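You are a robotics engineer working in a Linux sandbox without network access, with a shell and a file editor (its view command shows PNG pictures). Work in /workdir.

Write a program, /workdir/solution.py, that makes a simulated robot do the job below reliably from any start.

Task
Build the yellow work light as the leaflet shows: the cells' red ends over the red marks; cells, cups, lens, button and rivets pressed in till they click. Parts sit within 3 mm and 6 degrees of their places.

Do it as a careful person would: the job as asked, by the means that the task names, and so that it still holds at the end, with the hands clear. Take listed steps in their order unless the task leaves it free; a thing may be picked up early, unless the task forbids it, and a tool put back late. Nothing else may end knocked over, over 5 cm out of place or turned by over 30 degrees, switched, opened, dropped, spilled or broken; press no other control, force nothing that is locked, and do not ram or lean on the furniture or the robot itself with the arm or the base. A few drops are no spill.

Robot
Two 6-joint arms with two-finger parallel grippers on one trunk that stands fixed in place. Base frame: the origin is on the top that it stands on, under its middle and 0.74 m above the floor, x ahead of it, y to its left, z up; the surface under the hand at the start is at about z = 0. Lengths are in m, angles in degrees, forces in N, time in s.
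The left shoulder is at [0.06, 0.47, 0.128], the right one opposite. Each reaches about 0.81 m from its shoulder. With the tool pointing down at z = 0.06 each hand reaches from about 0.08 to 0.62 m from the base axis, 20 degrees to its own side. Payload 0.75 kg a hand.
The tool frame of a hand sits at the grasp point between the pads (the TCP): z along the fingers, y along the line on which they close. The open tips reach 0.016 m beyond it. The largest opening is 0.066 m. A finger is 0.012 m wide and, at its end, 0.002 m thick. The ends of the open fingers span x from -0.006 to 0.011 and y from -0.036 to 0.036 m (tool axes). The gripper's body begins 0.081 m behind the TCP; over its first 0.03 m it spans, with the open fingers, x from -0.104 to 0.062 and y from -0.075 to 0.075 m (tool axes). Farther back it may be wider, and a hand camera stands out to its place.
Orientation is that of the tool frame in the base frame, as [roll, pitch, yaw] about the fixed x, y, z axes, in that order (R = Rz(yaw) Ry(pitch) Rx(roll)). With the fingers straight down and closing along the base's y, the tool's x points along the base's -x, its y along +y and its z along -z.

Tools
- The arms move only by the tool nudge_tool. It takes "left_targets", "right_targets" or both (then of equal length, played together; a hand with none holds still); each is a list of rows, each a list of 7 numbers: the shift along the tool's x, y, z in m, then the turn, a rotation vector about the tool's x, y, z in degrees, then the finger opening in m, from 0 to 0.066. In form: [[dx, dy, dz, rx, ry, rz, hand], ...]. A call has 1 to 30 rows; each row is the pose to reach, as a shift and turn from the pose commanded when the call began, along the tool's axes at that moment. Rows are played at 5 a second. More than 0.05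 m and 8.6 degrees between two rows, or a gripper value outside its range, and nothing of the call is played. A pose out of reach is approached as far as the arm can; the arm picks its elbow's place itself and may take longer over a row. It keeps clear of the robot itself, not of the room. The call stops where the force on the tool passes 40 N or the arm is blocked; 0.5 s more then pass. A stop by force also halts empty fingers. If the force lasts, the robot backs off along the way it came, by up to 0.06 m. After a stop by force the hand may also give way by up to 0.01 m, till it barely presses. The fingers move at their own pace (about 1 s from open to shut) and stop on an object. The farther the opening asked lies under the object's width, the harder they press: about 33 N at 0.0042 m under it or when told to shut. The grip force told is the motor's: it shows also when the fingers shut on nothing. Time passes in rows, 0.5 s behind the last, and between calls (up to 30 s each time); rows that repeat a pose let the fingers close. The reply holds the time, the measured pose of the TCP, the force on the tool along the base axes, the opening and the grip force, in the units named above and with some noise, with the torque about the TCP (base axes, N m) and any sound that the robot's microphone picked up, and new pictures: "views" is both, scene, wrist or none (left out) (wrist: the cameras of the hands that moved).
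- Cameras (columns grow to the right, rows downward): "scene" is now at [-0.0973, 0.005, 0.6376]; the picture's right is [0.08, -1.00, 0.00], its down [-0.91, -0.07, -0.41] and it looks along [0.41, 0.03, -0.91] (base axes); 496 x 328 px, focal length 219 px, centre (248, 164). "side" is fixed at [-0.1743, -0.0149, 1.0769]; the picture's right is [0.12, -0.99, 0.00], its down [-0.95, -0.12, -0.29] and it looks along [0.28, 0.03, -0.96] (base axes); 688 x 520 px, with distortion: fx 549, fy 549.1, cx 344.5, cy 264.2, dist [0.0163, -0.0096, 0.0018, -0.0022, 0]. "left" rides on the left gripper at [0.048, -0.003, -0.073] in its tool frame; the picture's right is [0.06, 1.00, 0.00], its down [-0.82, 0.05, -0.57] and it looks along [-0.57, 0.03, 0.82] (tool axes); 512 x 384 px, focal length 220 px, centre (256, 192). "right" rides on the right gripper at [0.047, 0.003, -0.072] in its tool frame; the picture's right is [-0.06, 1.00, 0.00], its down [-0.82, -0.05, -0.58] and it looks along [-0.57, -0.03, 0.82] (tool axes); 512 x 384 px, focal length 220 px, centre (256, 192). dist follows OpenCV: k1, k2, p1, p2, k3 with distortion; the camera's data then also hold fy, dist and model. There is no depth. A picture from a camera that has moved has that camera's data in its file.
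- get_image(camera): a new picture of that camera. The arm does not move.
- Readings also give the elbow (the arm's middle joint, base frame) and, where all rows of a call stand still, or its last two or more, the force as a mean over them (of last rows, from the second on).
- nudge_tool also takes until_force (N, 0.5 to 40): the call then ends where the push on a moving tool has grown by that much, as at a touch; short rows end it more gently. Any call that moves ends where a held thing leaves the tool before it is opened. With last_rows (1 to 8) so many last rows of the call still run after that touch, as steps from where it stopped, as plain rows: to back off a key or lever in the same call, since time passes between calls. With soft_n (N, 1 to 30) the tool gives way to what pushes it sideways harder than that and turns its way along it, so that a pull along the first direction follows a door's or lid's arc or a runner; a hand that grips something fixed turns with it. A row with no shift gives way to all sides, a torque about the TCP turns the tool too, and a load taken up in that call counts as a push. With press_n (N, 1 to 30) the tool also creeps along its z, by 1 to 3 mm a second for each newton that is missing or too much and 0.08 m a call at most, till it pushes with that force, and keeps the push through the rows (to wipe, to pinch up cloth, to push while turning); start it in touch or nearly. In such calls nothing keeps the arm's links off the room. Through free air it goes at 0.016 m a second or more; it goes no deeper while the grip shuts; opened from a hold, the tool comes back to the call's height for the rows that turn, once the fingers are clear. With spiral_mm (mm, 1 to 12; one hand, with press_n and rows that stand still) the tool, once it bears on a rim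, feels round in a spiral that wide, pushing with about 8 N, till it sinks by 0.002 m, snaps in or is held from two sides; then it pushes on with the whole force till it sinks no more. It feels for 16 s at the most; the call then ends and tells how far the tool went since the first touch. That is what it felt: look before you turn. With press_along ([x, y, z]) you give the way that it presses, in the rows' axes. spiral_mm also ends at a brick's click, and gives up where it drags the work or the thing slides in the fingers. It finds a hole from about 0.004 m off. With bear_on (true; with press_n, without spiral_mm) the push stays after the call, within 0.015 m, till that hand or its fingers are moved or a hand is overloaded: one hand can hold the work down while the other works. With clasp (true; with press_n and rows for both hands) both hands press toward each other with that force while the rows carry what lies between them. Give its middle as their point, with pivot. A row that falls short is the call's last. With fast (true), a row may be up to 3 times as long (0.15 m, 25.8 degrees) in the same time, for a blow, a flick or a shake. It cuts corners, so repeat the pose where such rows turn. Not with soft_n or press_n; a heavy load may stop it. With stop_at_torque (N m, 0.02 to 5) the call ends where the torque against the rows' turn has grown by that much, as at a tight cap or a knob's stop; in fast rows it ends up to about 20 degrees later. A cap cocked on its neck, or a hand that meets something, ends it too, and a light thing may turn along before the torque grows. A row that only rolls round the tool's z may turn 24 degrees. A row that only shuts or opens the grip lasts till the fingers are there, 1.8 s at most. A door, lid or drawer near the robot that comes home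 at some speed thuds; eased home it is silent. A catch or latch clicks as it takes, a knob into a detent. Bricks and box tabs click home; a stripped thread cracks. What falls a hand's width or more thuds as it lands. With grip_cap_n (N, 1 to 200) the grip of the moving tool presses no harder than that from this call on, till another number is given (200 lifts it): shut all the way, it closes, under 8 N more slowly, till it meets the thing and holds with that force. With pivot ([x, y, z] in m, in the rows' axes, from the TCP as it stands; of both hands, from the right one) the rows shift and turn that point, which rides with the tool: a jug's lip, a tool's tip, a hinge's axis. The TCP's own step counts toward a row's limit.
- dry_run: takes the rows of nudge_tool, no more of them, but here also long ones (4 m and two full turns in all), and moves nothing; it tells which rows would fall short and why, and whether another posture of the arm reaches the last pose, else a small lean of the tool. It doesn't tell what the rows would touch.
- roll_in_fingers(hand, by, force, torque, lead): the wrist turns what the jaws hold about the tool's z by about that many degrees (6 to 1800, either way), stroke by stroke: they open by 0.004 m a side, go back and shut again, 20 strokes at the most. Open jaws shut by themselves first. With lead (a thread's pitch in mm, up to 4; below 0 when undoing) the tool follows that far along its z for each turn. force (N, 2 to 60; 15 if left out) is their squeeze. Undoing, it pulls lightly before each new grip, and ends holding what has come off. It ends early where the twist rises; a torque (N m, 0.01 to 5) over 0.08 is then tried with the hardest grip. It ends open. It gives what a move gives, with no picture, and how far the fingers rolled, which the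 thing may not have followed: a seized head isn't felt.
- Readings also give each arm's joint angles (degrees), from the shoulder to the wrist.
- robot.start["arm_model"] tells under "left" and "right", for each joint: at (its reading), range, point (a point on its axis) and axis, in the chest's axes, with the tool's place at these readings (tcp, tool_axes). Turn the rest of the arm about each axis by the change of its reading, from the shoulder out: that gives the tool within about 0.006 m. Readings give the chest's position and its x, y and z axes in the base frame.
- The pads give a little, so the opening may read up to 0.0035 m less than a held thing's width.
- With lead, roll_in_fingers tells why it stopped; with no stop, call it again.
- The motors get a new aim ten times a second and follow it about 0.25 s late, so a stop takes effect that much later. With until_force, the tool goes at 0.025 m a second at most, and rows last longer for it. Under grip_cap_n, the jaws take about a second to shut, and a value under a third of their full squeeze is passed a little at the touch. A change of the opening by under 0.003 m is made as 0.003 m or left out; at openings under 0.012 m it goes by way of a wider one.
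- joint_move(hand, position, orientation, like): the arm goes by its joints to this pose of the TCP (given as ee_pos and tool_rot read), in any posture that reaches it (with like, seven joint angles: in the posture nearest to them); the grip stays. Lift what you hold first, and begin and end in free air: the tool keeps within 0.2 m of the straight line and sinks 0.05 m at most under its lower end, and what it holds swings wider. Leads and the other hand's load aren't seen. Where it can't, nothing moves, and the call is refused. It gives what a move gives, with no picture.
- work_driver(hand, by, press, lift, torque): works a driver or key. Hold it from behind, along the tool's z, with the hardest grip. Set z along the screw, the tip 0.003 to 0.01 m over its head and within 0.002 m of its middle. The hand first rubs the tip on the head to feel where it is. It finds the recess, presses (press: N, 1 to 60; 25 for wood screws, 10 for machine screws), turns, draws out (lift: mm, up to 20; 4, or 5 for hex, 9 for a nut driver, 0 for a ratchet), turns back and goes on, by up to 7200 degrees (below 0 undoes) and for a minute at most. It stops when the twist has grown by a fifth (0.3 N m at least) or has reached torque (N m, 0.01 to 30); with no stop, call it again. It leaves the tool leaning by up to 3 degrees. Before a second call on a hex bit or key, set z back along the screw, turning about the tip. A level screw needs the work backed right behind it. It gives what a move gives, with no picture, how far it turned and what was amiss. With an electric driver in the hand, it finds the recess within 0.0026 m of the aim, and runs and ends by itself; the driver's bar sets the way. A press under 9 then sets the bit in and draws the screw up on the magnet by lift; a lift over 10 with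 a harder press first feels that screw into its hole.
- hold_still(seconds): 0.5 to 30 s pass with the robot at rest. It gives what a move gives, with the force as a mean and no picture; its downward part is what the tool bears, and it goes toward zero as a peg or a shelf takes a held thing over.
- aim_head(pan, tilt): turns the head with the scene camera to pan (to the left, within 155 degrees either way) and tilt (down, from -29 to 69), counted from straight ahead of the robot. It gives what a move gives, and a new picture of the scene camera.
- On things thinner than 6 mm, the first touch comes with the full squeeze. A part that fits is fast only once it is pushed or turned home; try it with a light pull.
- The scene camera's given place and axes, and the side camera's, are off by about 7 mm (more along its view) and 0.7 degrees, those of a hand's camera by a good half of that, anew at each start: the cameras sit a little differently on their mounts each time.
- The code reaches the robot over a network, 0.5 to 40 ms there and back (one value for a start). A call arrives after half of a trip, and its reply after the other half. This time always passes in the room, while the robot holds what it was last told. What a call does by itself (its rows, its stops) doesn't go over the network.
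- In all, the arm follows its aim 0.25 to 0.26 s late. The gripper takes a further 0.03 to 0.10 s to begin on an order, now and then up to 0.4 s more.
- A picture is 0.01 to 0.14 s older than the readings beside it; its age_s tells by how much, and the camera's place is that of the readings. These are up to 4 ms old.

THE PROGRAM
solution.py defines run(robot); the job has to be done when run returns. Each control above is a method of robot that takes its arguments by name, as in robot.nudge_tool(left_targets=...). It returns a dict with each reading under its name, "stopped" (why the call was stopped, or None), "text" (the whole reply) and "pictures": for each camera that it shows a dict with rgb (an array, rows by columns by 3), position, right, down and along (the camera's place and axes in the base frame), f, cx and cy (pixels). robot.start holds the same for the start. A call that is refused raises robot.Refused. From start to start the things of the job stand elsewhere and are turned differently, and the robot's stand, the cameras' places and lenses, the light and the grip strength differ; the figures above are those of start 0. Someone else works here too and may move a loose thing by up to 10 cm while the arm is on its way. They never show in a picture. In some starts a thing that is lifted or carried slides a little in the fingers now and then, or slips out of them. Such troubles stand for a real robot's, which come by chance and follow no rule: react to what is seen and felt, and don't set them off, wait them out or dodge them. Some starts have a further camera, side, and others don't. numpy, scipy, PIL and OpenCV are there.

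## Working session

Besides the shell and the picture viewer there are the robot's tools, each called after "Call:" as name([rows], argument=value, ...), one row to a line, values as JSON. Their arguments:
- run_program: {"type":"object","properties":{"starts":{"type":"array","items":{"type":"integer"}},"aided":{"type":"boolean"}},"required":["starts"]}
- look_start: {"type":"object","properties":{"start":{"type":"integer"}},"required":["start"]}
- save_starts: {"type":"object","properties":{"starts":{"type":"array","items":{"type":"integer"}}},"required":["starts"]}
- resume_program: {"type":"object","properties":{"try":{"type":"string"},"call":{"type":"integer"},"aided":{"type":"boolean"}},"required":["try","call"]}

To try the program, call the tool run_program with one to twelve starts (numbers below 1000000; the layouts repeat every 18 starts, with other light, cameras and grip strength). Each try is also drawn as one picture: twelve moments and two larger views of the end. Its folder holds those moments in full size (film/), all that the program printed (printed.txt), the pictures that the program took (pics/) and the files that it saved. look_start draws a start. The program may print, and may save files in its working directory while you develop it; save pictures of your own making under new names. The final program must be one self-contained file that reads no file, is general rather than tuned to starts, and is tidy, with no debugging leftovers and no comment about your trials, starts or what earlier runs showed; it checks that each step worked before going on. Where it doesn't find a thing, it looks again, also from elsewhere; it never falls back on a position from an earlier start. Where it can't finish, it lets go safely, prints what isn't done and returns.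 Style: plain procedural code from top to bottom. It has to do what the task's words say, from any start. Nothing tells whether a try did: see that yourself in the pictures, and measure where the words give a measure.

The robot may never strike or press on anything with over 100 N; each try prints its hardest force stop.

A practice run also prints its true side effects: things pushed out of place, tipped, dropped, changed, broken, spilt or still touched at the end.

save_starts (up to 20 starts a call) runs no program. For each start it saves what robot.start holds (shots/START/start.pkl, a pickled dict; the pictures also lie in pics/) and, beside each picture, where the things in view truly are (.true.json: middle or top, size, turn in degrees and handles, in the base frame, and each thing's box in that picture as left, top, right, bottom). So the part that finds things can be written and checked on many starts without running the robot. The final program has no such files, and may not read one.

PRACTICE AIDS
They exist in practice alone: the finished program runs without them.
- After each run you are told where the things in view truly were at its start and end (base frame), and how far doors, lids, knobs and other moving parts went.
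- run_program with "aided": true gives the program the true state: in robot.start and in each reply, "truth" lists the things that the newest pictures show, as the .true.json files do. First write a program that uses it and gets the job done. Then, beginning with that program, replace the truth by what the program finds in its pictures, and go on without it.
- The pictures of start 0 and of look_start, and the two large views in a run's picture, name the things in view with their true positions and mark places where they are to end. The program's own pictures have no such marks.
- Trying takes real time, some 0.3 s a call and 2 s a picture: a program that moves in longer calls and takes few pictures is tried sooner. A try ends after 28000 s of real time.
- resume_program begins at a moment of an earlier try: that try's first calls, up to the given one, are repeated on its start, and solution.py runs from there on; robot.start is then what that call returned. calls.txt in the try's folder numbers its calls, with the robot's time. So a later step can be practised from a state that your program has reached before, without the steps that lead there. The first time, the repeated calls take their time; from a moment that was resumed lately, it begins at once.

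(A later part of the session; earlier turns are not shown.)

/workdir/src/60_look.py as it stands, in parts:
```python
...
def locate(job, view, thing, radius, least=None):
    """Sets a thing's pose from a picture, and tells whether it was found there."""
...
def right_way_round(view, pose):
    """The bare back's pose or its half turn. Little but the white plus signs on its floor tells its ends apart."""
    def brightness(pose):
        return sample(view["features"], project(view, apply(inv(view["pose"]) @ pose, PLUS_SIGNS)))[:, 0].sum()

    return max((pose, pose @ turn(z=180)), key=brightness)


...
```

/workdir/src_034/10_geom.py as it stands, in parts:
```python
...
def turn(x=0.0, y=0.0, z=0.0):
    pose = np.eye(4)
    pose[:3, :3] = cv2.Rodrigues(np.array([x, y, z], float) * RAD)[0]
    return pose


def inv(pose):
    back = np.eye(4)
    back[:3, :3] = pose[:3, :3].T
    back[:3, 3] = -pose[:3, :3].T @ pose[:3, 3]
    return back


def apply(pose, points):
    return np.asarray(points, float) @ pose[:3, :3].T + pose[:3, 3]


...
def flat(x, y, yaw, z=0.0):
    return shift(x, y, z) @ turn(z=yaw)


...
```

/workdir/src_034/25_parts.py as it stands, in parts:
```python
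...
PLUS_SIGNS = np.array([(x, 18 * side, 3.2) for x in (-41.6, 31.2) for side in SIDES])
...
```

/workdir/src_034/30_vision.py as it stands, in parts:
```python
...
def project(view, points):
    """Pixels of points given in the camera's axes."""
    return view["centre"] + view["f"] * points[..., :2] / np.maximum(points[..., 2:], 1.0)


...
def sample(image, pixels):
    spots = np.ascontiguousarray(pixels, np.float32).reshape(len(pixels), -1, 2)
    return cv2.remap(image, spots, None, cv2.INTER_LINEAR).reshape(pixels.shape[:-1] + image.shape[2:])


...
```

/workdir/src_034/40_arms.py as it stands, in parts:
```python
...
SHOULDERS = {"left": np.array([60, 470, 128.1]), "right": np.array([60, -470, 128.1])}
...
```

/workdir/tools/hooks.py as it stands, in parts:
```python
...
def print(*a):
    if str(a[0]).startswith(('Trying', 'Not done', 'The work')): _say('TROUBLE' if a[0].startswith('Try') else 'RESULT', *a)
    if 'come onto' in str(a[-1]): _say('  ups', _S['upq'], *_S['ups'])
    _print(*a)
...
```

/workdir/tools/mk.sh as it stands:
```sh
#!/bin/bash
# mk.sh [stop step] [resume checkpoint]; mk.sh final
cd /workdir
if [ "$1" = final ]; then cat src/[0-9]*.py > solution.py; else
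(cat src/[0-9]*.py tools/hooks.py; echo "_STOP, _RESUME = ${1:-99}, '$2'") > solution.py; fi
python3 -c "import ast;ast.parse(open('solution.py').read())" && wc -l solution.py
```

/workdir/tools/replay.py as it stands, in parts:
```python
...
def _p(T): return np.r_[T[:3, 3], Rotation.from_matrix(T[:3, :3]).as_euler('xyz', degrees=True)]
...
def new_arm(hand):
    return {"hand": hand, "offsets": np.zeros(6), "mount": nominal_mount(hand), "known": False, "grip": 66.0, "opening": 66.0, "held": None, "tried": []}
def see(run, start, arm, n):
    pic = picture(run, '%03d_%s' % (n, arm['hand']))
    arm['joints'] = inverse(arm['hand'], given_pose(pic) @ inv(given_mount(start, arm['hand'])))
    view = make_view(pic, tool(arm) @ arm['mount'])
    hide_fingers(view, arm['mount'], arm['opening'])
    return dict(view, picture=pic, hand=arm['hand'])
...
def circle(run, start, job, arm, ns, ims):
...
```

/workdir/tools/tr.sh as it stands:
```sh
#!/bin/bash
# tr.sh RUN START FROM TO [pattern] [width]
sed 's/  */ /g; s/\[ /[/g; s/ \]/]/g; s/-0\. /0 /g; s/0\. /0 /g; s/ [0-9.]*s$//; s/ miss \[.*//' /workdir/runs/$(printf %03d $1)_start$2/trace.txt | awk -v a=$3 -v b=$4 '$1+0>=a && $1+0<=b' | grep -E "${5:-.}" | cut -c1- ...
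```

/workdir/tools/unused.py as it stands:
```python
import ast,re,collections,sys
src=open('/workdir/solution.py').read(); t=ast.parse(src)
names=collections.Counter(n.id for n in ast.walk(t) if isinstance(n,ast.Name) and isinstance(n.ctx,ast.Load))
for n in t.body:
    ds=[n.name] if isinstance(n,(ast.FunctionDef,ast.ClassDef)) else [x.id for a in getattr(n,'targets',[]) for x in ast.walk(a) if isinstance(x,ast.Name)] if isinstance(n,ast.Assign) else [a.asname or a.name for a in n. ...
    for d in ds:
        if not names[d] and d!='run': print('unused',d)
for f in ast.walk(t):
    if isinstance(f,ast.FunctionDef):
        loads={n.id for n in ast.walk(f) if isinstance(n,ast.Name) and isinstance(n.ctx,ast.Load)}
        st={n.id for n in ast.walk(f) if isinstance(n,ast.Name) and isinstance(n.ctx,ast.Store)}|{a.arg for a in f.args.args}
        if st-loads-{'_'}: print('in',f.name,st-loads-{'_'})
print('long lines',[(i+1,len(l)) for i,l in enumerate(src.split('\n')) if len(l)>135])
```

```bash
cd /workdir; for s in 7300 7301 7302 7303; do echo $s; tools/tr.sh 37 $s 0 999 'FLIP' 120 | awk '{$1="";$2="";$3=""; print}' | sed 's/given//; s/off//' | tr '\n' ';'; echo; done; tools/tr.sh 37 7303 0 999 'TROUBLE|plan rivet|STEP 1[1-4]' 200
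```

```text
7300
   cell  [0.6 22.5 7.2]  [-0.2 -0.2 -0.5 -0.1 -0.1 0.];   cell  [-9.4 -3.8 5.2]  [0.3 -0.2 0 -0.2 0.1 0.];   switch  [-4.5 2.5 4.1]  [-0.3 -1.1 -0.1 -0.8 -0.2 -0.1];   strip  [1.9 -8.5 4.6]  [0.1 -1. 0.1 0.4 -0.1 0.];   cup  [-9.8 -2.3 178.4]  [0.5 -0.3 0.3 -0.5 -0.1 0.1];   cup  [-14.8 -11.9 4.]  [-0.3 -0.6 -0.1 0.1 0.3 -0.3];   cup  [-11. -0.7 7.4]  [-0.2 0 -0.5 0.4 -0.3 -0.];   cup  [11.2 2.1 176.4]  [0.2 -0.4 -0.1 -0.9 -0.2 -0.];   front  [-17. 23.5 -6.1]  [0.1 0.1 -0.3 0 -0.1 -0.];   lens  [6.2 13.8 -178.2]  [-0.3 0.2 -0.7 -0.4 0.1 -179.8];   button  [20.9 -23. 179.3]  [0 -0.5 -0.5 -0.2 -0.3 0.1];   rivet  [-21.9 7.1 -174.4]  [0.2 -1.3 -0.7 0 0 0.3];   rivet  [4.6 -12. 0.2]  [0 0.4 0.5 0.4 -0.1 -0.2];   rivet  [0.5 12.7 174.4]  [0 0.9 -0.3 -0.1 0 -0.2];   rivet  [16. 9.2 175.1]  [0.1 0.3 -0.9 0.3 0.2 0.2];
7301
   cell  [0.6 22.5 7.2]  [0.5 -0.8 -0.3 -0.4 0 -0.4];   cell  [-9.4 -3.8 5.2]  [0.6 -0.5 -0.3 0.1 0 0.1];   switch  [-4.5 2.5 4.1]  [0.3 -0.3 -0.1 -0.2 -0.1 0.];   strip  [1.9 -8.5 4.6]  [-0.3 0.8 0.4 0.3 0 0.1];   cup  [-9.8 -2.3 178.4]  [-0.1 -0.2 -1.5 -0.5 -0.6 -0.1];   cup  [-14.8 -11.9 4.]  [0.2 0.5 -0.6 0.3 -0.2 -0.4];   cup  [-11. -0.7 7.4]  [0.2 0 -0.9 -0.2 -0.5 -0.3];   cup  [11.2 2.1 176.4]  [-0.3 -0.5 0.6 0.4 0.4 0.1];   front  [-17. 23.5 -6.1]  [0.5 -0.1 -1.3 -0.6 -0.2 0.2];   lens  [6.2 13.8 -178.2]  [-0.2 0.6 -0.9 -0.2 0.3 0.2];   button  [20.9 -23. 179.3]  [0 0.2 0 0.2 0 0.1];   rivet  [-21.9 7.1 -174.4]  [0.3 0.4 0 -0.1 -0.4 -0.1];   rivet  [4.6 -12. 0.2]  [-0.4 -1.7 0 0.1 0.4 0.2];   rivet  [0.5 12.7 174.4]  [-0.5 -1.2 -0.2 0.3 0.3 0.1];   rivet  [16. 9.2 175.1]  [0.8 1. 0.1 0.4 -0.5 -0.2];
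7302
   cell  [0.6 22.5 7.2]  [-0.3 -0.3 -0.7 -0.3 0 -0.1];   cell  [-9.4 -3.8 5.2]  [0 -0.5 0.5 -0.3 0.3 -0.1];   switch  [-4.5 2.5 4.1]  [-0.1 -0.1 0.3 -0.1 -0.1 -0.];   strip  [1.9 -8.5 4.6]  [0 0.1 -0.1 0.1 -0.2 -0.];   cup  [-9.8 -2.3 178.4]  [0.2 -0.2 -0.4 0.2 0.4 0.];   cup  [-14.8 -11.9 4.]  [-0.1 0.6 0 1. 0 0.3];   cup  [-11. -0.7 7.4]  [-0.1 -0.5 0.5 -0.4 -0.1 -0.];   cup  [11.2 2.1 176.4]  [0.4 -0.5 -0.7 -0.8 0 -0.1];   front  [-17. 23.5 -6.1]  [0.1 -0.1 0.3 -0.1 -0.1 0.1];   lens  [6.2 13.8 -178.2]  [0.5 0.6 -0.6 -0.1 -0.2 -0.1];   button  [20.9 -23. 179.3]  [-0.4 -0.5 -0.1 -1.1 0.2 0.];   rivet  [-21.9 7.1 -174.4]  [0.1 -0.3 -0.6 -0.1 -0.5 0.1];   rivet  [4.6 -12. 0.2]  [0.6 0.9 0.3 0.9 -0.1 -0.1];   rivet  [0.5 12.7 174.4]  [-0.7 1. -0.2 0 0.4 -0.1];   rivet  [16. 9.2 175.1]  [-0.2 0.6 -0.6 -0.2 -0.1 0.];
7303
   cell  [0.6 22.5 7.2]  [-0.2 0.7 -0.8 -0.2 0 0.3];   cell  [-9.4 -3.8 5.2]  [0.2 0.1 -0.2 -0.1 0.4 -0.];   switch  [-4.5 2.5 4.1]  [0 -0.1 0.1 -0.2 0.3 -0.];   strip  [1.9 -8.5 4.6]  [0.1 -0.4 -1.2 0 -0.2 0.1];   cup  [-9.8 -2.3 178.4]  [0 1. -0.6 -0.2 -0.2 0.3];   cup  [-14.8 -11.9 4.]  [-0.3 0.9 -0.7 0.9 0.1 -0.];   cup  [-11. -0.7 7.4]  [-0.3 -0.3 -0.7 0.3 0.2 -0.1];   cup  [11.2 2.1 176.4]  [-0.4 1.4 -1. 0.2 -0.4 0.2];   front  [-17. 23.5 -6.1]  [-0.1 0.7 -0.4 -0.4 -0.2 0.3];   lens  [6.2 13.8 -178.2]  [-0.5 0.3 -0.9 -0.4 -0.5 0.1];   button  [20.9 -23. 179.3]  [0.3 0.1 0.2 -0.4 0.3 0.];   rivet  [-21.9 7.1 -174.4]  [0.4 -0.3 -0.8 -0.4 -0.8 -0.];   rivet  [4.6 -12. 0.2]  [-0.3 0.4 0 0.4 0.1 -0.];   rivet  [0.5 12.7 174.4]  [-0.2 1. -1.7 0.4 -0.1 0.5];   rivet  [16. 9.2 175.1]  [0.3 0.5 -1.9 0.8 0.1 0.3];
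 69 136 TROUBLE Trying again: stopped in row 7 (left hand): the held thing left the tool; the commanded pose is now the measured one
500 930 STEP 11 rivet
502 934 plan rivet cost inf
502 934 TROUBLE Trying again: the rivet cannot be gripped
502 934 STEP 11 rivet
504 968 plan rivet cost 16.7 left open 23.2 tool [417.9 212.9 16.3 -180 -30 72.] -> [344.6 36.7 62.8 -179.2 59.8 59.9]
551 1047 STEP 12 rivet
554 1055 plan rivet cost inf
554 1055 plan rivet cost 2.5 left open 23.2 tool [474.6 395.3 17.8 180 0 31.7] -> [271.8 183. 17.8 -180 0 -120.]
577 1128 STEP 12 rivet
579 1132 plan rivet cost 15.2 right open 23.2 tool [273.5 175.2 21.2 166.2 29.3 -126.7] -> [333.6 -25.4 57.9 -180 -60.2 106.6]
622 1217 STEP 13 rivet
624 1221 plan rivet cost 16.1 left open 23.2 tool [333.7 105.1 17.4 -180 -20 28.4] -> [165.2 85.9 61.8 179.6 70.3 28.6]
676 1307 STEP 14 rivet
678 1311 plan rivet cost 17.9 left open 23.2 tool [340 193.1 21.1 166.2 29.3 -59.2] -> [132.8 52.6 58. 179.5 -60.2 -42.1]
```

```bash
cd /workdir; cat > exp/r7210b.py <<'E'
exec(open('/workdir/tools/replay.py').read())
run, start = '034_start7210', 7210
arms = {h: new_arm(h) for h in SHOULDERS}
back = {'kind': 'back', 'pose': flat(335, -45, -90), 'sure': False}
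job = {'arms': arms, 'back': back, 'things': [back], 'leaflet': flat(560, 0, 0), 'bias': np.zeros(3)}
circle(run, start, job, arms['right'], [12, 13, 17, 20, 22, 25, 29, 31], [])
back.update(pose=flat(238, -36, 195), sure=False)
for n, r in ((179, 28), (181, 50), (184, 28)):
    v = see(run, start, arms['right'], n); print(n, locate(job, v, back, r), _p(back['pose']))
for flip in (0, 180):
    back['pose'] = right_way_round(v, back['pose'] @ turn(z=flip)); locate(job, v, back, 10); print(_p(back['pose']))
back['pose'] = back['pose'] @ turn(z=180); locate(job, v, back, 10); print('wrong way', _p(back['pose']))
for p in (back['pose'], back['pose'] @ turn(z=180)): print(sample(v["features"], project(v, apply(inv(v["pose"]) @ p, PLUS_SIGNS)))[:, 0])
E
python3 exp/r7210b.py | tail -8; cat tools/tri.sh
```

```text
179 False [ 238.  -36.    0.    0.    0. -165.]
181 True [263.3  10.   -0.3  -0.1  -0.   13.7]
184 True [263.5  10.   -0.6  -0.2  -0.   13.6]
[263.5  10.   -0.6  -0.2  -0.   13.6]
[263.5  10.   -0.6  -0.2  -0.   13.6]
wrong way [ 263.4   10.    -0.6    0.2    0.1 -166.4]
[-0.8 -0.7 -0.4 -0.6]
[0.3 0.3 0.3 0.3]
#!/bin/bash
# tri.sh RUN : troubles of a batch
for d in /workdir/runs/$(printf %03d $1)_start*; do echo "== ${d##*_}"; grep -E "TROUBLE|TEXT|CRASH|inspect.*False|level False|Not done" $d/trace.txt | grep -v -E "heard: snap|since the first touch" | cut -c1-150; done
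```

```bash
cd /workdir; tools/mk.sh
```

```text
2209 solution.py
```

Call:
run_program(starts=[7304,7305,7306,7307,7308,7309,7310,7311,7312,7313,7314,7315], aided=true)

```text
start 7304: the program ran to its end; ended at 1183 s after 688 calls; force stops 0; side effects: none; picture: runs/038_start7304/film.png
truly, at the start (base frame, m): work light back middle [0.18, 0.036, 0.022], turned 156.0 degrees; switch board middle [0.434, -0.072, 0.012], turned -84.0 degrees; lamp strip middle [0.067, -0.089, 0.006], turned -175.0 degrees; work light front middle [0.434, -0.365, 0.017], turned -1.0 degrees; lithium cell middle [0.218, 0.43, 0.009], turned -155.0 degrees; lithium cell middle [0.059, 0.191, 0.009], turned -63.0 degrees; beam cup middle [0.268, -0.31, 0.008], turned 106.0 degrees; beam cup middle [0.188, -0.111, 0.008], turned -28.0 degrees; beam cup middle [0.267, -0.228, 0.008], turned 152.0 degrees; beam cup middle [0.213, -0.351, 0.008], turned 17.0 degrees; bar lens middle [0.329, -0.146, 0.006], turned 179.0 degrees; rubber button middle [0.276, 0.157, 0.009], turned -123.0 degrees; push rivet middle [0.323, 0.136, 0.006], turned 13.0 degrees; push rivet middle [0.191, 0.224, 0.012], turned -94.0 degrees; push rivet middle [0.417, 0.05, 0.006], turned 28.0 degrees; push rivet middle [0.396, 0.265, 0.006], turned 124.0 degrees
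truly, at the end (base frame, m): work light back middle [0.238, 0.032, 0.022], turned 167.0 degrees; switch board middle [0.166, 0.048, 0.034], turned -13.0 degrees; lamp strip middle [0.254, 0.028, 0.025], turned 167.0 degrees; work light front middle [0.239, 0.032, 0.031], turned 167.0 degrees; lithium cell middle [0.295, 0.018, 0.013], turned 167.0 degrees; lithium cell middle [0.224, 0.035, 0.013], turned 167.0 degrees; beam cup middle [0.271, 0.024, 0.036], turned 63.0 degrees; beam cup middle [0.204, 0.039, 0.036], turned 62.0 degrees; beam cup middle [0.238, 0.032, 0.036], turned -132.0 degrees; beam cup middle [0.304, 0.016, 0.036], turned -48.0 degrees; bar lens middle [0.255, 0.028, 0.051], turned 167.0 degrees; rubber button middle [0.166, 0.048, 0.049], turned 103.0 degrees; push rivet middle [0.149, 0.072, 0.046], turned 134.0 degrees; push rivet middle [0.336, 0.029, 0.046], turned 48.0 degrees; push rivet middle [0.14, 0.035, 0.046], turned 135.0 degrees; push rivet middle [0.327, -0.008, 0.046], turned -13.0 degrees
The work light is built.
663  1183 END cpu 71

start 7305: the program ran to its end; ended at 1132 s after 712 calls; force stops 0; side effects: none; picture: runs/038_start7305/film.png
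truly, at the start (base frame, m): work light back middle [0.272, 0.02, 0.022], turned 82.0 degrees; switch board middle [0.081, 0.051, 0.012], turned -157.0 degrees; lamp strip middle [0.111, -0.244, 0.006], turned 138.0 degrees; work light front middle [0.362, -0.214, 0.017], turned -77.0 degrees; lithium cell middle [0.32, 0.201, 0.009], turned -19.0 degrees; lithium cell middle [-0.034, 0.164, 0.009], turned 52.0 degrees; beam cup middle [0.15, -0.077, 0.008], turned 159.0 degrees; beam cup middle [0.275, -0.136, 0.008], turned -131.0 degrees; beam cup middle [0.146, -0.367, 0.008], turned 102.0 degrees; beam cup middle [0.408, -0.38, 0.008], turned 102.0 degrees; bar lens middle [0.372, -0.006, 0.006], turned -88.0 degrees; rubber button middle [0.329, 0.327, 0.009], turned -36.0 degrees; push rivet middle [0.38, 0.2, 0.006], turned 120.0 degrees; push rivet middle [0.175, 0.36, 0.006], turned -81.0 degrees; push rivet middle [0.189, 0.42, 0.006], turned 29.0 degrees; push rivet middle [0.161, 0.044, 0.006], turned 69.0 degrees
truly, at the end (base frame, m): work light back middle [0.237, 0.028, 0.022], turned -30.0 degrees; switch board middle [0.301, -0.01, 0.034], turned 150.0 degrees; lamp strip middle [0.222, 0.036, 0.025], turned -30.0 degrees; work light front middle [0.236, 0.028, 0.031], turned -30.0 degrees; lithium cell middle [0.249, 0.021, 0.013], turned -30.0 degrees; lithium cell middle [0.186, 0.058, 0.013], turned -30.0 degrees; beam cup middle [0.266, 0.01, 0.036], turned -157.0 degrees; beam cup middle [0.237, 0.028, 0.036], turned -43.0 degrees; beam cup middle [0.178, 0.062, 0.036], turned -153.0 degrees; beam cup middle [0.207, 0.045, 0.036], turned -138.0 degrees; bar lens middle [0.222, 0.037, 0.051], turned -30.0 degrees; rubber button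 middle [0.301, -0.01, 0.049], turned -40.0 degrees; push rivet middle [0.329, -0.004, 0.046], turned 97.0 degrees; push rivet middle [0.31, -0.037, 0.046], turned -30.0 degrees; push rivet middle [0.163, 0.093, 0.046], turned 117.0 degrees; push rivet middle [0.144, 0.06, 0.046], turned 122.0 degrees
The work light is built.
648  1132 END cpu 47

start 7306: the program ran to its end; ended at 1155 s after 656 calls; force stops 0; side effects: none; picture: runs/038_start7306/film.png
truly, at the start (base frame, m): work light back middle [0.286, 0.068, 0.022], turned 158.0 degrees; switch board middle [0.407, 0.203, 0.012], turned 20.0 degrees; lamp strip middle [0.132, -0.101, 0.006], turned 92.0 degrees; work light front middle [0.404, -0.327, 0.017], turned 76.0 degrees; lithium cell middle [0.228, 0.215, 0.015], turned 78.0 degrees; lithium cell middle [0.36, 0.424, 0.009], turned 177.0 degrees; beam cup middle [0.212, -0.035, 0.008], turned 56.0 degrees; beam cup middle [0.354, -0.478, 0.008], turned -22.0 degrees; beam cup middle [0.311, -0.119, 0.008], turned -45.0 degrees; beam cup middle [0.228, -0.249, 0.008], turned -176.0 degrees; bar lens middle [0.447, 0.001, 0.006], turned 78.0 degrees; rubber button middle [0.088, 0.235, 0.009], turned 151.0 degrees; push rivet middle [0.318, 0.258, 0.006], turned 37.0 degrees; push rivet middle [0.396, 0.316, 0.006], turned -19.0 degrees; push rivet middle [0.311, -0.037, 0.006], turned -123.0 degrees; push rivet middle [0.283, 0.375, 0.006], turned 71.0 degrees
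truly, at the end (base frame, m): work light back middle [0.237, 0.031, 0.022], turned -16.0 degrees; switch board middle [0.309, 0.01, 0.034], turned -16.0 degrees; lamp strip middle [0.221, 0.035, 0.025], turned -16.0 degrees; work light front middle [0.238, 0.03, 0.031], turned -16.0 degrees; lithium cell middle [0.181, 0.047, 0.014], turned -15.0 degrees; lithium cell middle [0.251, 0.027, 0.013], turned -16.0 degrees; beam cup middle [0.27, 0.021, 0.036], turned 115.0 degrees; beam cup middle [0.205, 0.04, 0.036], turned 71.0 degrees; beam cup middle [0.237, 0.031, 0.036], turned -91.0 degrees; beam cup middle [0.172, 0.049, 0.036], turned -72.0 degrees; bar lens middle [0.221, 0.035, 0.051], turned 164.0 degrees; rubber button middle [0.309, 0.01, 0.049], turned -135.0 degrees; push rivet middle [0.325, -0.013, 0.046], turned 46.0 degrees; push rivet middle [0.335, 0.023, 0.046], turned 61.0 degrees; push rivet middle [0.14, 0.038, 0.046], turned 150.0 degrees; push rivet middle [0.15, 0.075, 0.046], turned 121.0 degrees
The work light is built.
656  1155 END cpu 40

start 7307: the program ran to its end; ended at 1065 s after 623 calls; force stops 0; side effects: none; picture: runs/038_start7307/film.png
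truly, at the start (base frame, m): work light back middle [0.279, -0.048, 0.022], turned 85.0 degrees; switch board middle [0.361, 0.227, 0.012], turned 62.0 degrees; lamp strip middle [0.114, -0.25, 0.006], turned 2.0 degrees; work light front middle [0.421, -0.332, 0.017], turned 3.0 degrees; lithium cell middle [0.071, 0.325, 0.009], turned 39.0 degrees; lithium cell middle [0.491, 0.301, 0.009], turned -162.0 degrees; beam cup middle [0.366, -0.23, 0.008], turned -142.0 degrees; beam cup middle [0.253, 0.111, 0.008], turned 29.0 degrees; beam cup middle [0.365, -0.019, 0.008], turned -176.0 degrees; beam cup middle [0.298, -0.204, 0.008], turned 1.0 degrees; bar lens middle [0.423, 0.105, 0.006], turned -68.0 degrees; rubber button middle [0.494, 0.252, 0.009], turned -136.0 degrees; push rivet middle [0.346, 0.101, 0.006], turned 20.0 degrees; push rivet middle [0.334, 0.324, 0.006], turned 91.0 degrees; push rivet middle [0.144, 0.077, 0.006], turned 43.0 degrees; push rivet middle [0.129, 0.178, 0.006], turned 125.0 degrees
truly, at the end (base frame, m): work light back middle [0.214, -0.022, 0.022], turned -150.0 degrees; switch board middle [0.15, -0.059, 0.034], turned 30.0 degrees; lamp strip middle [0.229, -0.014, 0.025], turned -150.0 degrees; work light front middle [0.214, -0.021, 0.031], turned -150.0 degrees; lithium cell middle [0.265, 0.008, 0.013], turned -150.0 degrees; lithium cell middle [0.202, -0.029, 0.013], turned -150.0 degrees; beam cup middle [0.243, -0.005, 0.036], turned -140.0 degrees; beam cup middle [0.214, -0.022, 0.036], turned -29.0 degrees; beam cup middle [0.185, -0.039, 0.036], turned -25.0 degrees; beam cup middle [0.273, 0.012, 0.036], turned -12.0 degrees; bar lens middle [0.229, -0.013, 0.051], turned 30.0 degrees; rubber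 button middle [0.15, -0.059, 0.049], turned -59.0 degrees; push rivet middle [0.141, -0.086, 0.046], turned -114.0 degrees; push rivet middle [0.288, 0.043, 0.046], turned 29.0 degrees; push rivet middle [0.122, -0.054, 0.046], turned 59.0 degrees; push rivet middle [0.307, 0.01, 0.046], turned -36.0 degrees
The work light is built.
593  1065 END cpu 39

start 7308: the program ran to its end; ended at 1177 s after 745 calls; force stops 0; side effects: none; picture: runs/038_start7308/film.png
truly, at the start (base frame, m): work light back middle [0.325, -0.036, 0.022], turned -90.0 degrees; switch board middle [0.17, 0.152, 0.012], turned -168.0 degrees; lamp strip middle [0.297, -0.383, 0.006], turned 84.0 degrees; work light front middle [0.378, -0.296, 0.017], turned -93.0 degrees; lithium cell middle [0.161, 0.041, 0.009], turned -40.0 degrees; lithium cell middle [0.086, 0.139, 0.009], turned 151.0 degrees; beam cup middle [0.428, -0.112, 0.008], turned -114.0 degrees; beam cup middle [0.475, -0.359, 0.008], turned -175.0 degrees; beam cup middle [0.193, -0.353, 0.008], turned 179.0 degrees; beam cup middle [0.051, -0.259, 0.008], turned -10.0 degrees; bar lens middle [0.432, 0.115, 0.006], turned 61.0 degrees; rubber button middle [0.384, 0.225, 0.009], turned 130.0 degrees; push rivet middle [0.086, 0.344, 0.006], turned 54.0 degrees; push rivet middle [0.336, 0.332, 0.006], turned -4.0 degrees; push rivet middle [0.316, 0.141, 0.006], turned -116.0 degrees; push rivet middle [0.329, 0.151, 0.006], turned 24.0 degrees
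truly, at the end (base frame, m): work light back middle [0.251, -0.04, 0.022], turned 13.0 degrees; switch board middle [0.323, -0.023, 0.034], turned -167.0 degrees; lamp strip middle [0.234, -0.044, 0.025], turned 13.0 degrees; work light front middle [0.251, -0.04, 0.031], turned 13.0 degrees; lithium cell middle [0.264, -0.036, 0.014], turned 13.0 degrees; lithium cell middle [0.193, -0.053, 0.013], turned 13.0 degrees; beam cup middle [0.284, -0.032, 0.036], turned -148.0 degrees; beam cup middle [0.25, -0.04, 0.036], turned -162.0 degrees; beam cup middle [0.184, -0.056, 0.036], turned -32.0 degrees; beam cup middle [0.217, -0.048, 0.036], turned 63.0 degrees; bar lens middle [0.235, -0.044, 0.051], turned -167.0 degrees; rubber button middle [0.323, -0.023, 0.049], turned -178.0 degrees; push rivet middle [0.162, -0.08, 0.046], turned -136.0 degrees; push rivet middle [0.153, -0.043, 0.046], turned 121.0 degrees; push rivet middle [0.349, -0.036, 0.046], turned -76.0 degrees; push rivet middle [0.34, 0.001, 0.046], turned 73.0 degrees
The work light is built.
669  1178 END cpu 44

start 7309: the program ran to its end; ended at 1071 s after 658 calls; force stops 0; side effects: none; picture: runs/038_start7309/film.png
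truly, at the start (base frame, m): work light back middle [0.362, -0.215, 0.022], turned -103.0 degrees; switch board middle [0.493, -0.003, 0.012], turned -18.0 degrees; lamp strip middle [0.363, -0.432, 0.006], turned 1.0 degrees; work light front middle [0.48, -0.214, 0.017], turned -91.0 degrees; lithium cell middle [0.312, 0.254, 0.009], turned 157.0 degrees; lithium cell middle [0.551, 0.255, 0.009], turned 30.0 degrees; beam cup middle [0.187, -0.103, 0.008], turned -22.0 degrees; beam cup middle [0.384, -0.052, 0.008], turned -5.0 degrees; beam cup middle [0.22, -0.388, 0.008], turned 120.0 degrees; beam cup middle [0.118, -0.204, 0.008], turned -44.0 degrees; bar lens middle [0.493, 0.144, 0.006], turned -94.0 degrees; rubber button middle [0.468, -0.062, 0.009], turned 13.0 degrees; push rivet middle [0.246, 0.22, 0.006], turned -169.0 degrees; push rivet middle [0.257, 0.149, 0.012], turned 16.0 degrees; push rivet middle [0.368, 0.059, 0.006], turned -150.0 degrees; push rivet middle [0.423, 0.247, 0.006], turned -113.0 degrees
truly, at the end (base frame, m): work light back middle [0.172, 0.057, 0.022], turned -91.0 degrees; switch board middle [0.171, -0.017, 0.034], turned -92.0 degrees; lamp strip middle [0.173, 0.074, 0.025], turned -91.0 degrees; work light front middle [0.172, 0.057, 0.031], turned -91.0 degrees; lithium cell middle [0.172, 0.043, 0.013], turned -91.0 degrees; beam cup middle [0.173, 0.057, 0.036], turned -24.0 degrees; beam cup middle [0.172, 0.023, 0.036], turned -127.0 degrees; beam cup middle [0.174, 0.125, 0.036], turned 164.0 degrees; beam cup middle [0.173, 0.091, 0.036], turned -46.0 degrees; bar lens middle [0.172, 0.074, 0.051], turned -91.0 degrees; rubber button middle [0.171, -0.017, 0.049], turned -125.0 degrees; push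 rivet middle [0.155, 0.153, 0.046], turned 21.0 degrees; push rivet middle [0.193, 0.153, 0.046], turned 89.0 degrees; push rivet middle [0.19, -0.039, 0.046], turned 19.0 degrees; push rivet middle [0.152, -0.039, 0.046], turned 46.0 degrees; key torch middle [0.285, -0.79, 0.011], turned 71.0 degrees
The work light is built.
604  1071 END cpu 43

start 7310: the program ran to its end; ended at 1119 s after 668 calls; force stops 0; side effects: none; picture: runs/038_start7310/film.png
truly, at the start (base frame, m): work light back middle [0.316, 0.074, 0.022], turned 87.0 degrees; switch board middle [0.394, 0.318, 0.012], turned -108.0 degrees; lamp strip middle [0.189, -0.087, 0.006], turned -92.0 degrees; work light front middle [0.507, -0.198, 0.017], turned 32.0 degrees; lithium cell middle [0.176, 0.31, 0.009], turned -67.0 degrees; lithium cell middle [0.327, 0.242, 0.009], turned -50.0 degrees; beam cup middle [0.166, 0.043, 0.008], turned -5.0 degrees; beam cup middle [0.243, 0.16, 0.008], turned 149.0 degrees; beam cup middle [0.409, -0.005, 0.008], turned 141.0 degrees; beam cup middle [0.304, -0.132, 0.008], turned 138.0 degrees; bar lens middle [0.472, 0.166, 0.006], turned -82.0 degrees; rubber button middle [0.383, 0.151, 0.009], turned 132.0 degrees; push rivet middle [0.482, 0.426, 0.006], turned 137.0 degrees; push rivet middle [0.456, 0.31, 0.006], turned 67.0 degrees; push rivet middle [0.387, 0.429, 0.006], turned 43.0 degrees; push rivet middle [0.398, 0.372, 0.006], turned 24.0 degrees
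truly, at the end (base frame, m): work light back middle [0.247, 0.04, 0.022], turned -14.0 degrees; switch board middle [0.318, 0.021, 0.034], turned -15.0 degrees; lamp strip middle [0.23, 0.044, 0.025], turned -14.0 degrees; work light front middle [0.247, 0.04, 0.031], turned -15.0 degrees; lithium cell middle [0.189, 0.054, 0.013], turned -14.0 degrees; lithium cell middle [0.26, 0.036, 0.013], turned -14.0 degrees; beam cup middle [0.18, 0.057, 0.036], turned -124.0 degrees; beam cup middle [0.213, 0.049, 0.036], turned 31.0 degrees; beam cup middle [0.279, 0.032, 0.036], turned -173.0 degrees; beam cup middle [0.246, 0.04, 0.036], turned 90.0 degrees; bar lens middle [0.23, 0.044, 0.051], turned 165.0 degrees; rubber button middle [0.318, 0.021, 0.049], turned 162.0 degrees; push rivet middle [0.335, -0.003, 0.046], turned 61.0 degrees; push rivet middle [0.344, 0.034, 0.046], turned 38.0 degrees; push rivet middle [0.149, 0.045, 0.046], turned 122.0 degrees; push rivet middle [0.158, 0.082, 0.046], turned 132.0 degrees
The work light is built.
637  1118 END cpu 39

start 7311: the program ran to its end; ended at 1169 s after 650 calls; force stops 0; side effects: none; picture: runs/038_start7311/film.png
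truly, at the start (base frame, m): work light back middle [0.244, 0.138, 0.022], turned 4.0 degrees; switch board middle [0.471, 0.184, 0.012], turned 139.0 degrees; lamp strip middle [0.132, -0.164, 0.006], turned 141.0 degrees; work light front middle [0.372, -0.312, 0.017], turned -95.0 degrees; lithium cell middle [0.36, 0.509, 0.009], turned 9.0 degrees; lithium cell middle [0.293, 0.389, 0.012], turned 163.0 degrees; beam cup middle [0.394, 0.007, 0.008], turned 61.0 degrees; beam cup middle [0.398, 0.099, 0.008], turned 42.0 degrees; beam cup middle [0.282, -0.092, 0.008], turned -140.0 degrees; beam cup middle [0.317, -0.019, 0.008], turned -71.0 degrees; bar lens middle [0.472, -0.084, 0.006], turned -104.0 degrees; rubber button middle [0.255, 0.023, 0.009], turned 75.0 degrees; push rivet middle [0.295, 0.046, 0.006], turned -160.0 degrees; push rivet middle [0.476, 0.233, 0.006], turned 58.0 degrees; push rivet middle [0.486, 0.091, 0.006], turned -10.0 degrees; push rivet middle [0.336, 0.231, 0.006], turned 41.0 degrees
truly, at the end (base frame, m): work light back middle [0.246, 0.136, 0.022], turned 5.0 degrees; switch board middle [0.32, 0.142, 0.034], turned -175.0 degrees; lamp strip middle [0.229, 0.134, 0.025], turned 5.0 degrees; work light front middle [0.246, 0.135, 0.031], turned 4.0 degrees; lithium cell middle [0.26, 0.137, 0.014], turned 5.0 degrees; lithium cell middle [0.187, 0.131, 0.013], turned 5.0 degrees; beam cup middle [0.28, 0.138, 0.036], turned 21.0 degrees; beam cup middle [0.213, 0.133, 0.036], turned -73.0 degrees; beam cup middle [0.179, 0.13, 0.036], turned 119.0 degrees; beam cup middle [0.246, 0.135, 0.036], turned -35.0 degrees; bar lens middle [0.229, 0.134, 0.051], turned 4.0 degrees; rubber button middle [0.32, 0.142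, 0.049], turned 140.0 degrees; push rivet middle [0.343, 0.124, 0.046], turned -122.0 degrees; push rivet middle [0.149, 0.147, 0.046], turned -176.0 degrees; push rivet middle [0.34, 0.162, 0.046], turned 3.0 degrees; push rivet middle [0.152, 0.109, 0.046], turned 169.0 degrees
Trying again: the cell has moved
The work light is built.
650  1169 END cpu 49

start 7312: the program ran to its end; ended at 1166 s after 796 calls; force stops 0; side effects: none; picture: runs/038_start7312/film.png
truly, at the start (base frame, m): work light back middle [0.272, 0.086, 0.022], turned -89.0 degrees; switch board middle [0.201, 0.191, 0.012], turned 70.0 degrees; lamp strip middle [0.155, -0.246, 0.006], turned -163.0 degrees; work light front middle [0.39, -0.155, 0.017], turned 104.0 degrees; lithium cell middle [0.403, 0.228, 0.009], turned -175.0 degrees; lithium cell middle [0.396, 0.48, 0.009], turned -28.0 degrees; beam cup middle [0.355, 0.146, 0.008], turned -16.0 degrees; beam cup middle [0.301, -0.098, 0.008], turned -68.0 degrees; beam cup middle [0.116, 0.077, 0.008], turned 122.0 degrees; beam cup middle [0.305, -0.348, 0.008], turned -168.0 degrees; bar lens middle [0.409, 0.075, 0.006], turned -89.0 degrees; rubber button middle [0.216, 0.434, 0.009], turned -98.0 degrees; push rivet middle [0.198, 0.238, 0.006], turned 60.0 degrees; push rivet middle [0.428, 0.429, 0.006], turned -29.0 degrees; push rivet middle [0.2, 0.077, 0.006], turned -121.0 degrees; push rivet middle [0.102, 0.274, 0.006], turned -154.0 degrees
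truly, at the end (base frame, m): work light back middle [0.249, -0.026, 0.022], turned -165.0 degrees; switch board middle [0.178, -0.046, 0.034], turned 14.0 degrees; lamp strip middle [0.266, -0.022, 0.025], turned -165.0 degrees; work light front middle [0.25, -0.026, 0.031], turned -165.0 degrees; lithium cell middle [0.236, -0.03, 0.013], turned -165.0 degrees; lithium cell middle [0.306, -0.011, 0.013], turned -165.0 degrees; beam cup middle [0.217, -0.035, 0.036], turned -124.0 degrees; beam cup middle [0.25, -0.026, 0.036], turned -99.0 degrees; beam cup middle [0.283, -0.018, 0.036], turned 63.0 degrees; beam cup middle [0.316, -0.009, 0.036], turned 177.0 degrees; bar lens middle [0.266, -0.022, 0.051], turned 15.0 degrees; rubber button middle [0.178, -0.046, 0.049], turned 112.0 degrees; push rivet middle [0.347, -0.02, 0.046], turned -44.0 degrees; push rivet middle [0.152, -0.033, 0.046], turned 86.0 degrees; push rivet middle [0.161, -0.069, 0.046], turned 73.0 degrees; push rivet middle [0.337, 0.016, 0.046], turned 69.0 degrees
The work light is built.
666  1166 END cpu 50

start 7313: the program ran to its end; ended at 1233 s after 730 calls; force stops 0; side effects: none; picture: runs/038_start7313/film.png
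truly, at the start (base frame, m): work light back middle [0.293, 0.061, 0.022], turned -94.0 degrees; switch board middle [0.197, 0.463, 0.012], turned -99.0 degrees; lamp strip middle [0.147, 0.064, 0.006], turned -96.0 degrees; work light front middle [0.389, -0.186, 0.017], turned -103.0 degrees; lithium cell middle [0.208, 0.153, 0.009], turned -89.0 degrees; lithium cell middle [0.377, 0.212, 0.009], turned -35.0 degrees; beam cup middle [0.182, -0.161, 0.008], turned -24.0 degrees; beam cup middle [0.518, -0.264, 0.008], turned -129.0 degrees; beam cup middle [0.208, -0.295, 0.008], turned 109.0 degrees; beam cup middle [0.283, -0.097, 0.008], turned -121.0 degrees; bar lens middle [0.4, 0.021, 0.006], turned 54.0 degrees; rubber button middle [0.474, 0.35, 0.009], turned 174.0 degrees; push rivet middle [0.085, 0.093, 0.006], turned 127.0 degrees; push rivet middle [0.423, 0.142, 0.006], turned -15.0 degrees; push rivet middle [0.441, 0.21, 0.006], turned -60.0 degrees; push rivet middle [0.121, 0.277, 0.006], turned -104.0 degrees
truly, at the end (base frame, m): work light back middle [0.226, -0.027, 0.022], turned -151.0 degrees; switch board middle [0.162, -0.064, 0.034], turned 30.0 degrees; lamp strip middle [0.242, -0.018, 0.025], turned -151.0 degrees; work light front middle [0.226, -0.027, 0.031], turned -151.0 degrees; lithium cell middle [0.278, 0.002, 0.013], turned -151.0 degrees; lithium cell middle [0.214, -0.034, 0.013], turned -151.0 degrees; beam cup middle [0.256, -0.01, 0.036], turned -55.0 degrees; beam cup middle [0.286, 0.006, 0.036], turned 98.0 degrees; beam cup middle [0.227, -0.027, 0.036], turned -136.0 degrees; bar lens middle [0.241, -0.019, 0.051], turned 29.0 degrees; rubber button middle [0.162, -0.064, 0.049], turned 43.0 degrees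; push rivet middle [0.319, 0.003, 0.046], turned -38.0 degrees; push rivet middle [0.152, -0.09, 0.046], turned 80.0 degrees; push rivet middle [0.133, -0.057, 0.046], turned 45.0 degrees; push rivet middle [0.301, 0.037, 0.046], turned -1.0 degrees; key torch middle [0.335, -0.69, 0.011], turned 71.0 degrees
Trying again: stopped in row 3 (right hand): the held thing left the tool; the commanded pose is now the measured one
The work light is built.
684  1233 END cpu 44

start 7314: the program ran to its end; ended at 1150 s after 647 calls; force stops 0; side effects: none; picture: runs/038_start7314/film.png
truly, at the start (base frame, m): work light back middle [0.309, 0.009, 0.022], turned -50.0 degrees; switch board middle [0.474, 0.373, 0.012], turned 173.0 degrees; lamp strip middle [0.288, -0.254, 0.006], turned 149.0 degrees; work light front middle [0.485, -0.17, 0.017], turned 94.0 degrees; lithium cell middle [0.248, 0.436, 0.009], turned 168.0 degrees; lithium cell middle [0.136, 0.139, 0.009], turned 26.0 degrees; beam cup middle [0.392, -0.163, 0.008], turned -89.0 degrees; beam cup middle [0.134, -0.027, 0.008], turned 122.0 degrees; beam cup middle [0.401, -0.242, 0.008], turned -171.0 degrees; beam cup middle [0.448, -0.348, 0.008], turned 142.0 degrees; bar lens middle [0.473, 0.036, 0.006], turned 69.0 degrees; rubber button middle [0.289, 0.516, 0.009], turned 12.0 degrees; push rivet middle [0.448, 0.261, 0.006], turned 45.0 degrees; push rivet middle [0.49, 0.26, 0.006], turned 21.0 degrees; push rivet middle [0.459, 0.188, 0.006], turned 98.0 degrees; push rivet middle [0.329, 0.32, 0.012], turned 121.0 degrees
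truly, at the end (base frame, m): work light back middle [0.238, 0.041, 0.022], turned 166.0 degrees; switch board middle [0.166, 0.06, 0.034], turned -14.0 degrees; lamp strip middle [0.255, 0.037, 0.025], turned 166.0 degrees; work light front middle [0.238, 0.041, 0.031], turned 166.0 degrees; lithium cell middle [0.295, 0.027, 0.013], turned 166.0 degrees; lithium cell middle [0.224, 0.045, 0.013], turned 166.0 degrees; beam cup middle [0.205, 0.05, 0.036], turned 31.0 degrees; beam cup middle [0.238, 0.041, 0.036], turned 168.0 degrees; beam cup middle [0.304, 0.025, 0.036], turned 143.0 degrees; beam cup middle [0.271, 0.033, 0.036], turned 128.0 degrees; bar lens middle [0.255, 0.037, 0.051], turned -14.0 degrees; rubber button middle [0.166, 0.06, 0.049], turned 162.0 degrees; push rivet middle [0.326, -0.001, 0.046], turned 27.0 degrees; push rivet middle [0.149, 0.083, 0.046], turned 106.0 degrees; push rivet middle [0.14, 0.047, 0.046], turned 132.0 degrees; push rivet middle [0.336, 0.036, 0.046], turned 30.0 degrees
The work light is built.
631  1150 END cpu 43

start 7315: the program ran to its end; ended at 1163 s after 812 calls; force stops 0; side effects: none; picture: runs/038_start7315/film.png
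truly, at the start (base frame, m): work light back middle [0.271, 0.1, 0.022], turned -79.0 degrees; switch board middle [0.214, 0.513, 0.012], turned -101.0 degrees; lamp strip middle [0.193, -0.239, 0.006], turned 79.0 degrees; work light front middle [0.337, -0.293, 0.017], turned -95.0 degrees; lithium cell middle [0.363, 0.368, 0.009], turned -86.0 degrees; lithium cell middle [0.123, 0.083, 0.009], turned 56.0 degrees; beam cup middle [0.143, -0.076, 0.008], turned 143.0 degrees; beam cup middle [0.18, 0.048, 0.008], turned 86.0 degrees; beam cup middle [0.193, 0.098, 0.008], turned 91.0 degrees; beam cup middle [0.241, -0.046, 0.008], turned -95.0 degrees; bar lens middle [0.434, 0.161, 0.006], turned 76.0 degrees; rubber button middle [0.052, 0.285, 0.009], turned -69.0 degrees; push rivet middle [0.317, 0.242, 0.006], turned 23.0 degrees; push rivet middle [0.218, 0.397, 0.012], turned -3.0 degrees; push rivet middle [0.123, 0.023, 0.006], turned 157.0 degrees; push rivet middle [0.413, 0.265, 0.006], turned 64.0 degrees
truly, at the end (base frame, m): work light back middle [0.273, 0.096, 0.022], turned -79.0 degrees; switch board middle [0.288, 0.024, 0.034], turned -79.0 degrees; lamp strip middle [0.27, 0.113, 0.025], turned -79.0 degrees; work light front middle [0.273, 0.096, 0.031], turned -79.0 degrees; lithium cell middle [0.262, 0.154, 0.013], turned -79.0 degrees; lithium cell middle [0.276, 0.082, 0.013], turned -79.0 degrees; beam cup middle [0.266, 0.13, 0.036], turned -57.0 degrees; beam cup middle [0.273, 0.096, 0.036], turned 97.0 degrees; beam cup middle [0.26, 0.163, 0.036], turned -108.0 degrees; beam cup middle [0.28, 0.063, 0.036], turned -99.0 degrees; bar lens middle [0.27, 0.112, 0.051], turned 101.0 degrees; rubber button middle [0.288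, 0.024, 0.049], turned -60.0 degrees; push rivet middle [0.273, 0.194, 0.046], turned 102.0 degrees; push rivet middle [0.236, 0.187, 0.046], turned 16.0 degrees; push rivet middle [0.31, 0.005, 0.046], turned 59.0 degrees; push rivet middle [0.273, -0.002, 0.046], turned -169.0 degrees
Trying again: the cell has moved
The work light is built.
661  1163 END cpu 49
```

```bash
cd /workdir; tools/tri.sh 38 | grep -v "^==" | head; tools/mk.sh final; python3 tools/unused.py; grep -c -i -E "truth|pickle|open\(" solution.py; md5sum solution.py
```

```text
 52   126 TROUBLE Trying again: the cell has moved
195   380    TEXT stopped in row 3 (right hand): the held thing left the tool; the commanded pose is now the measured one
195   380 TROUBLE Trying again: stopped in row 3 (right hand): the held thing left the tool; the commanded pose is now the measured one
 77   166 TROUBLE Trying again: the cell has moved
2092 solution.py
long lines []
0
2113d0eca0c193bc36877ae85d47908d  solution.py
```

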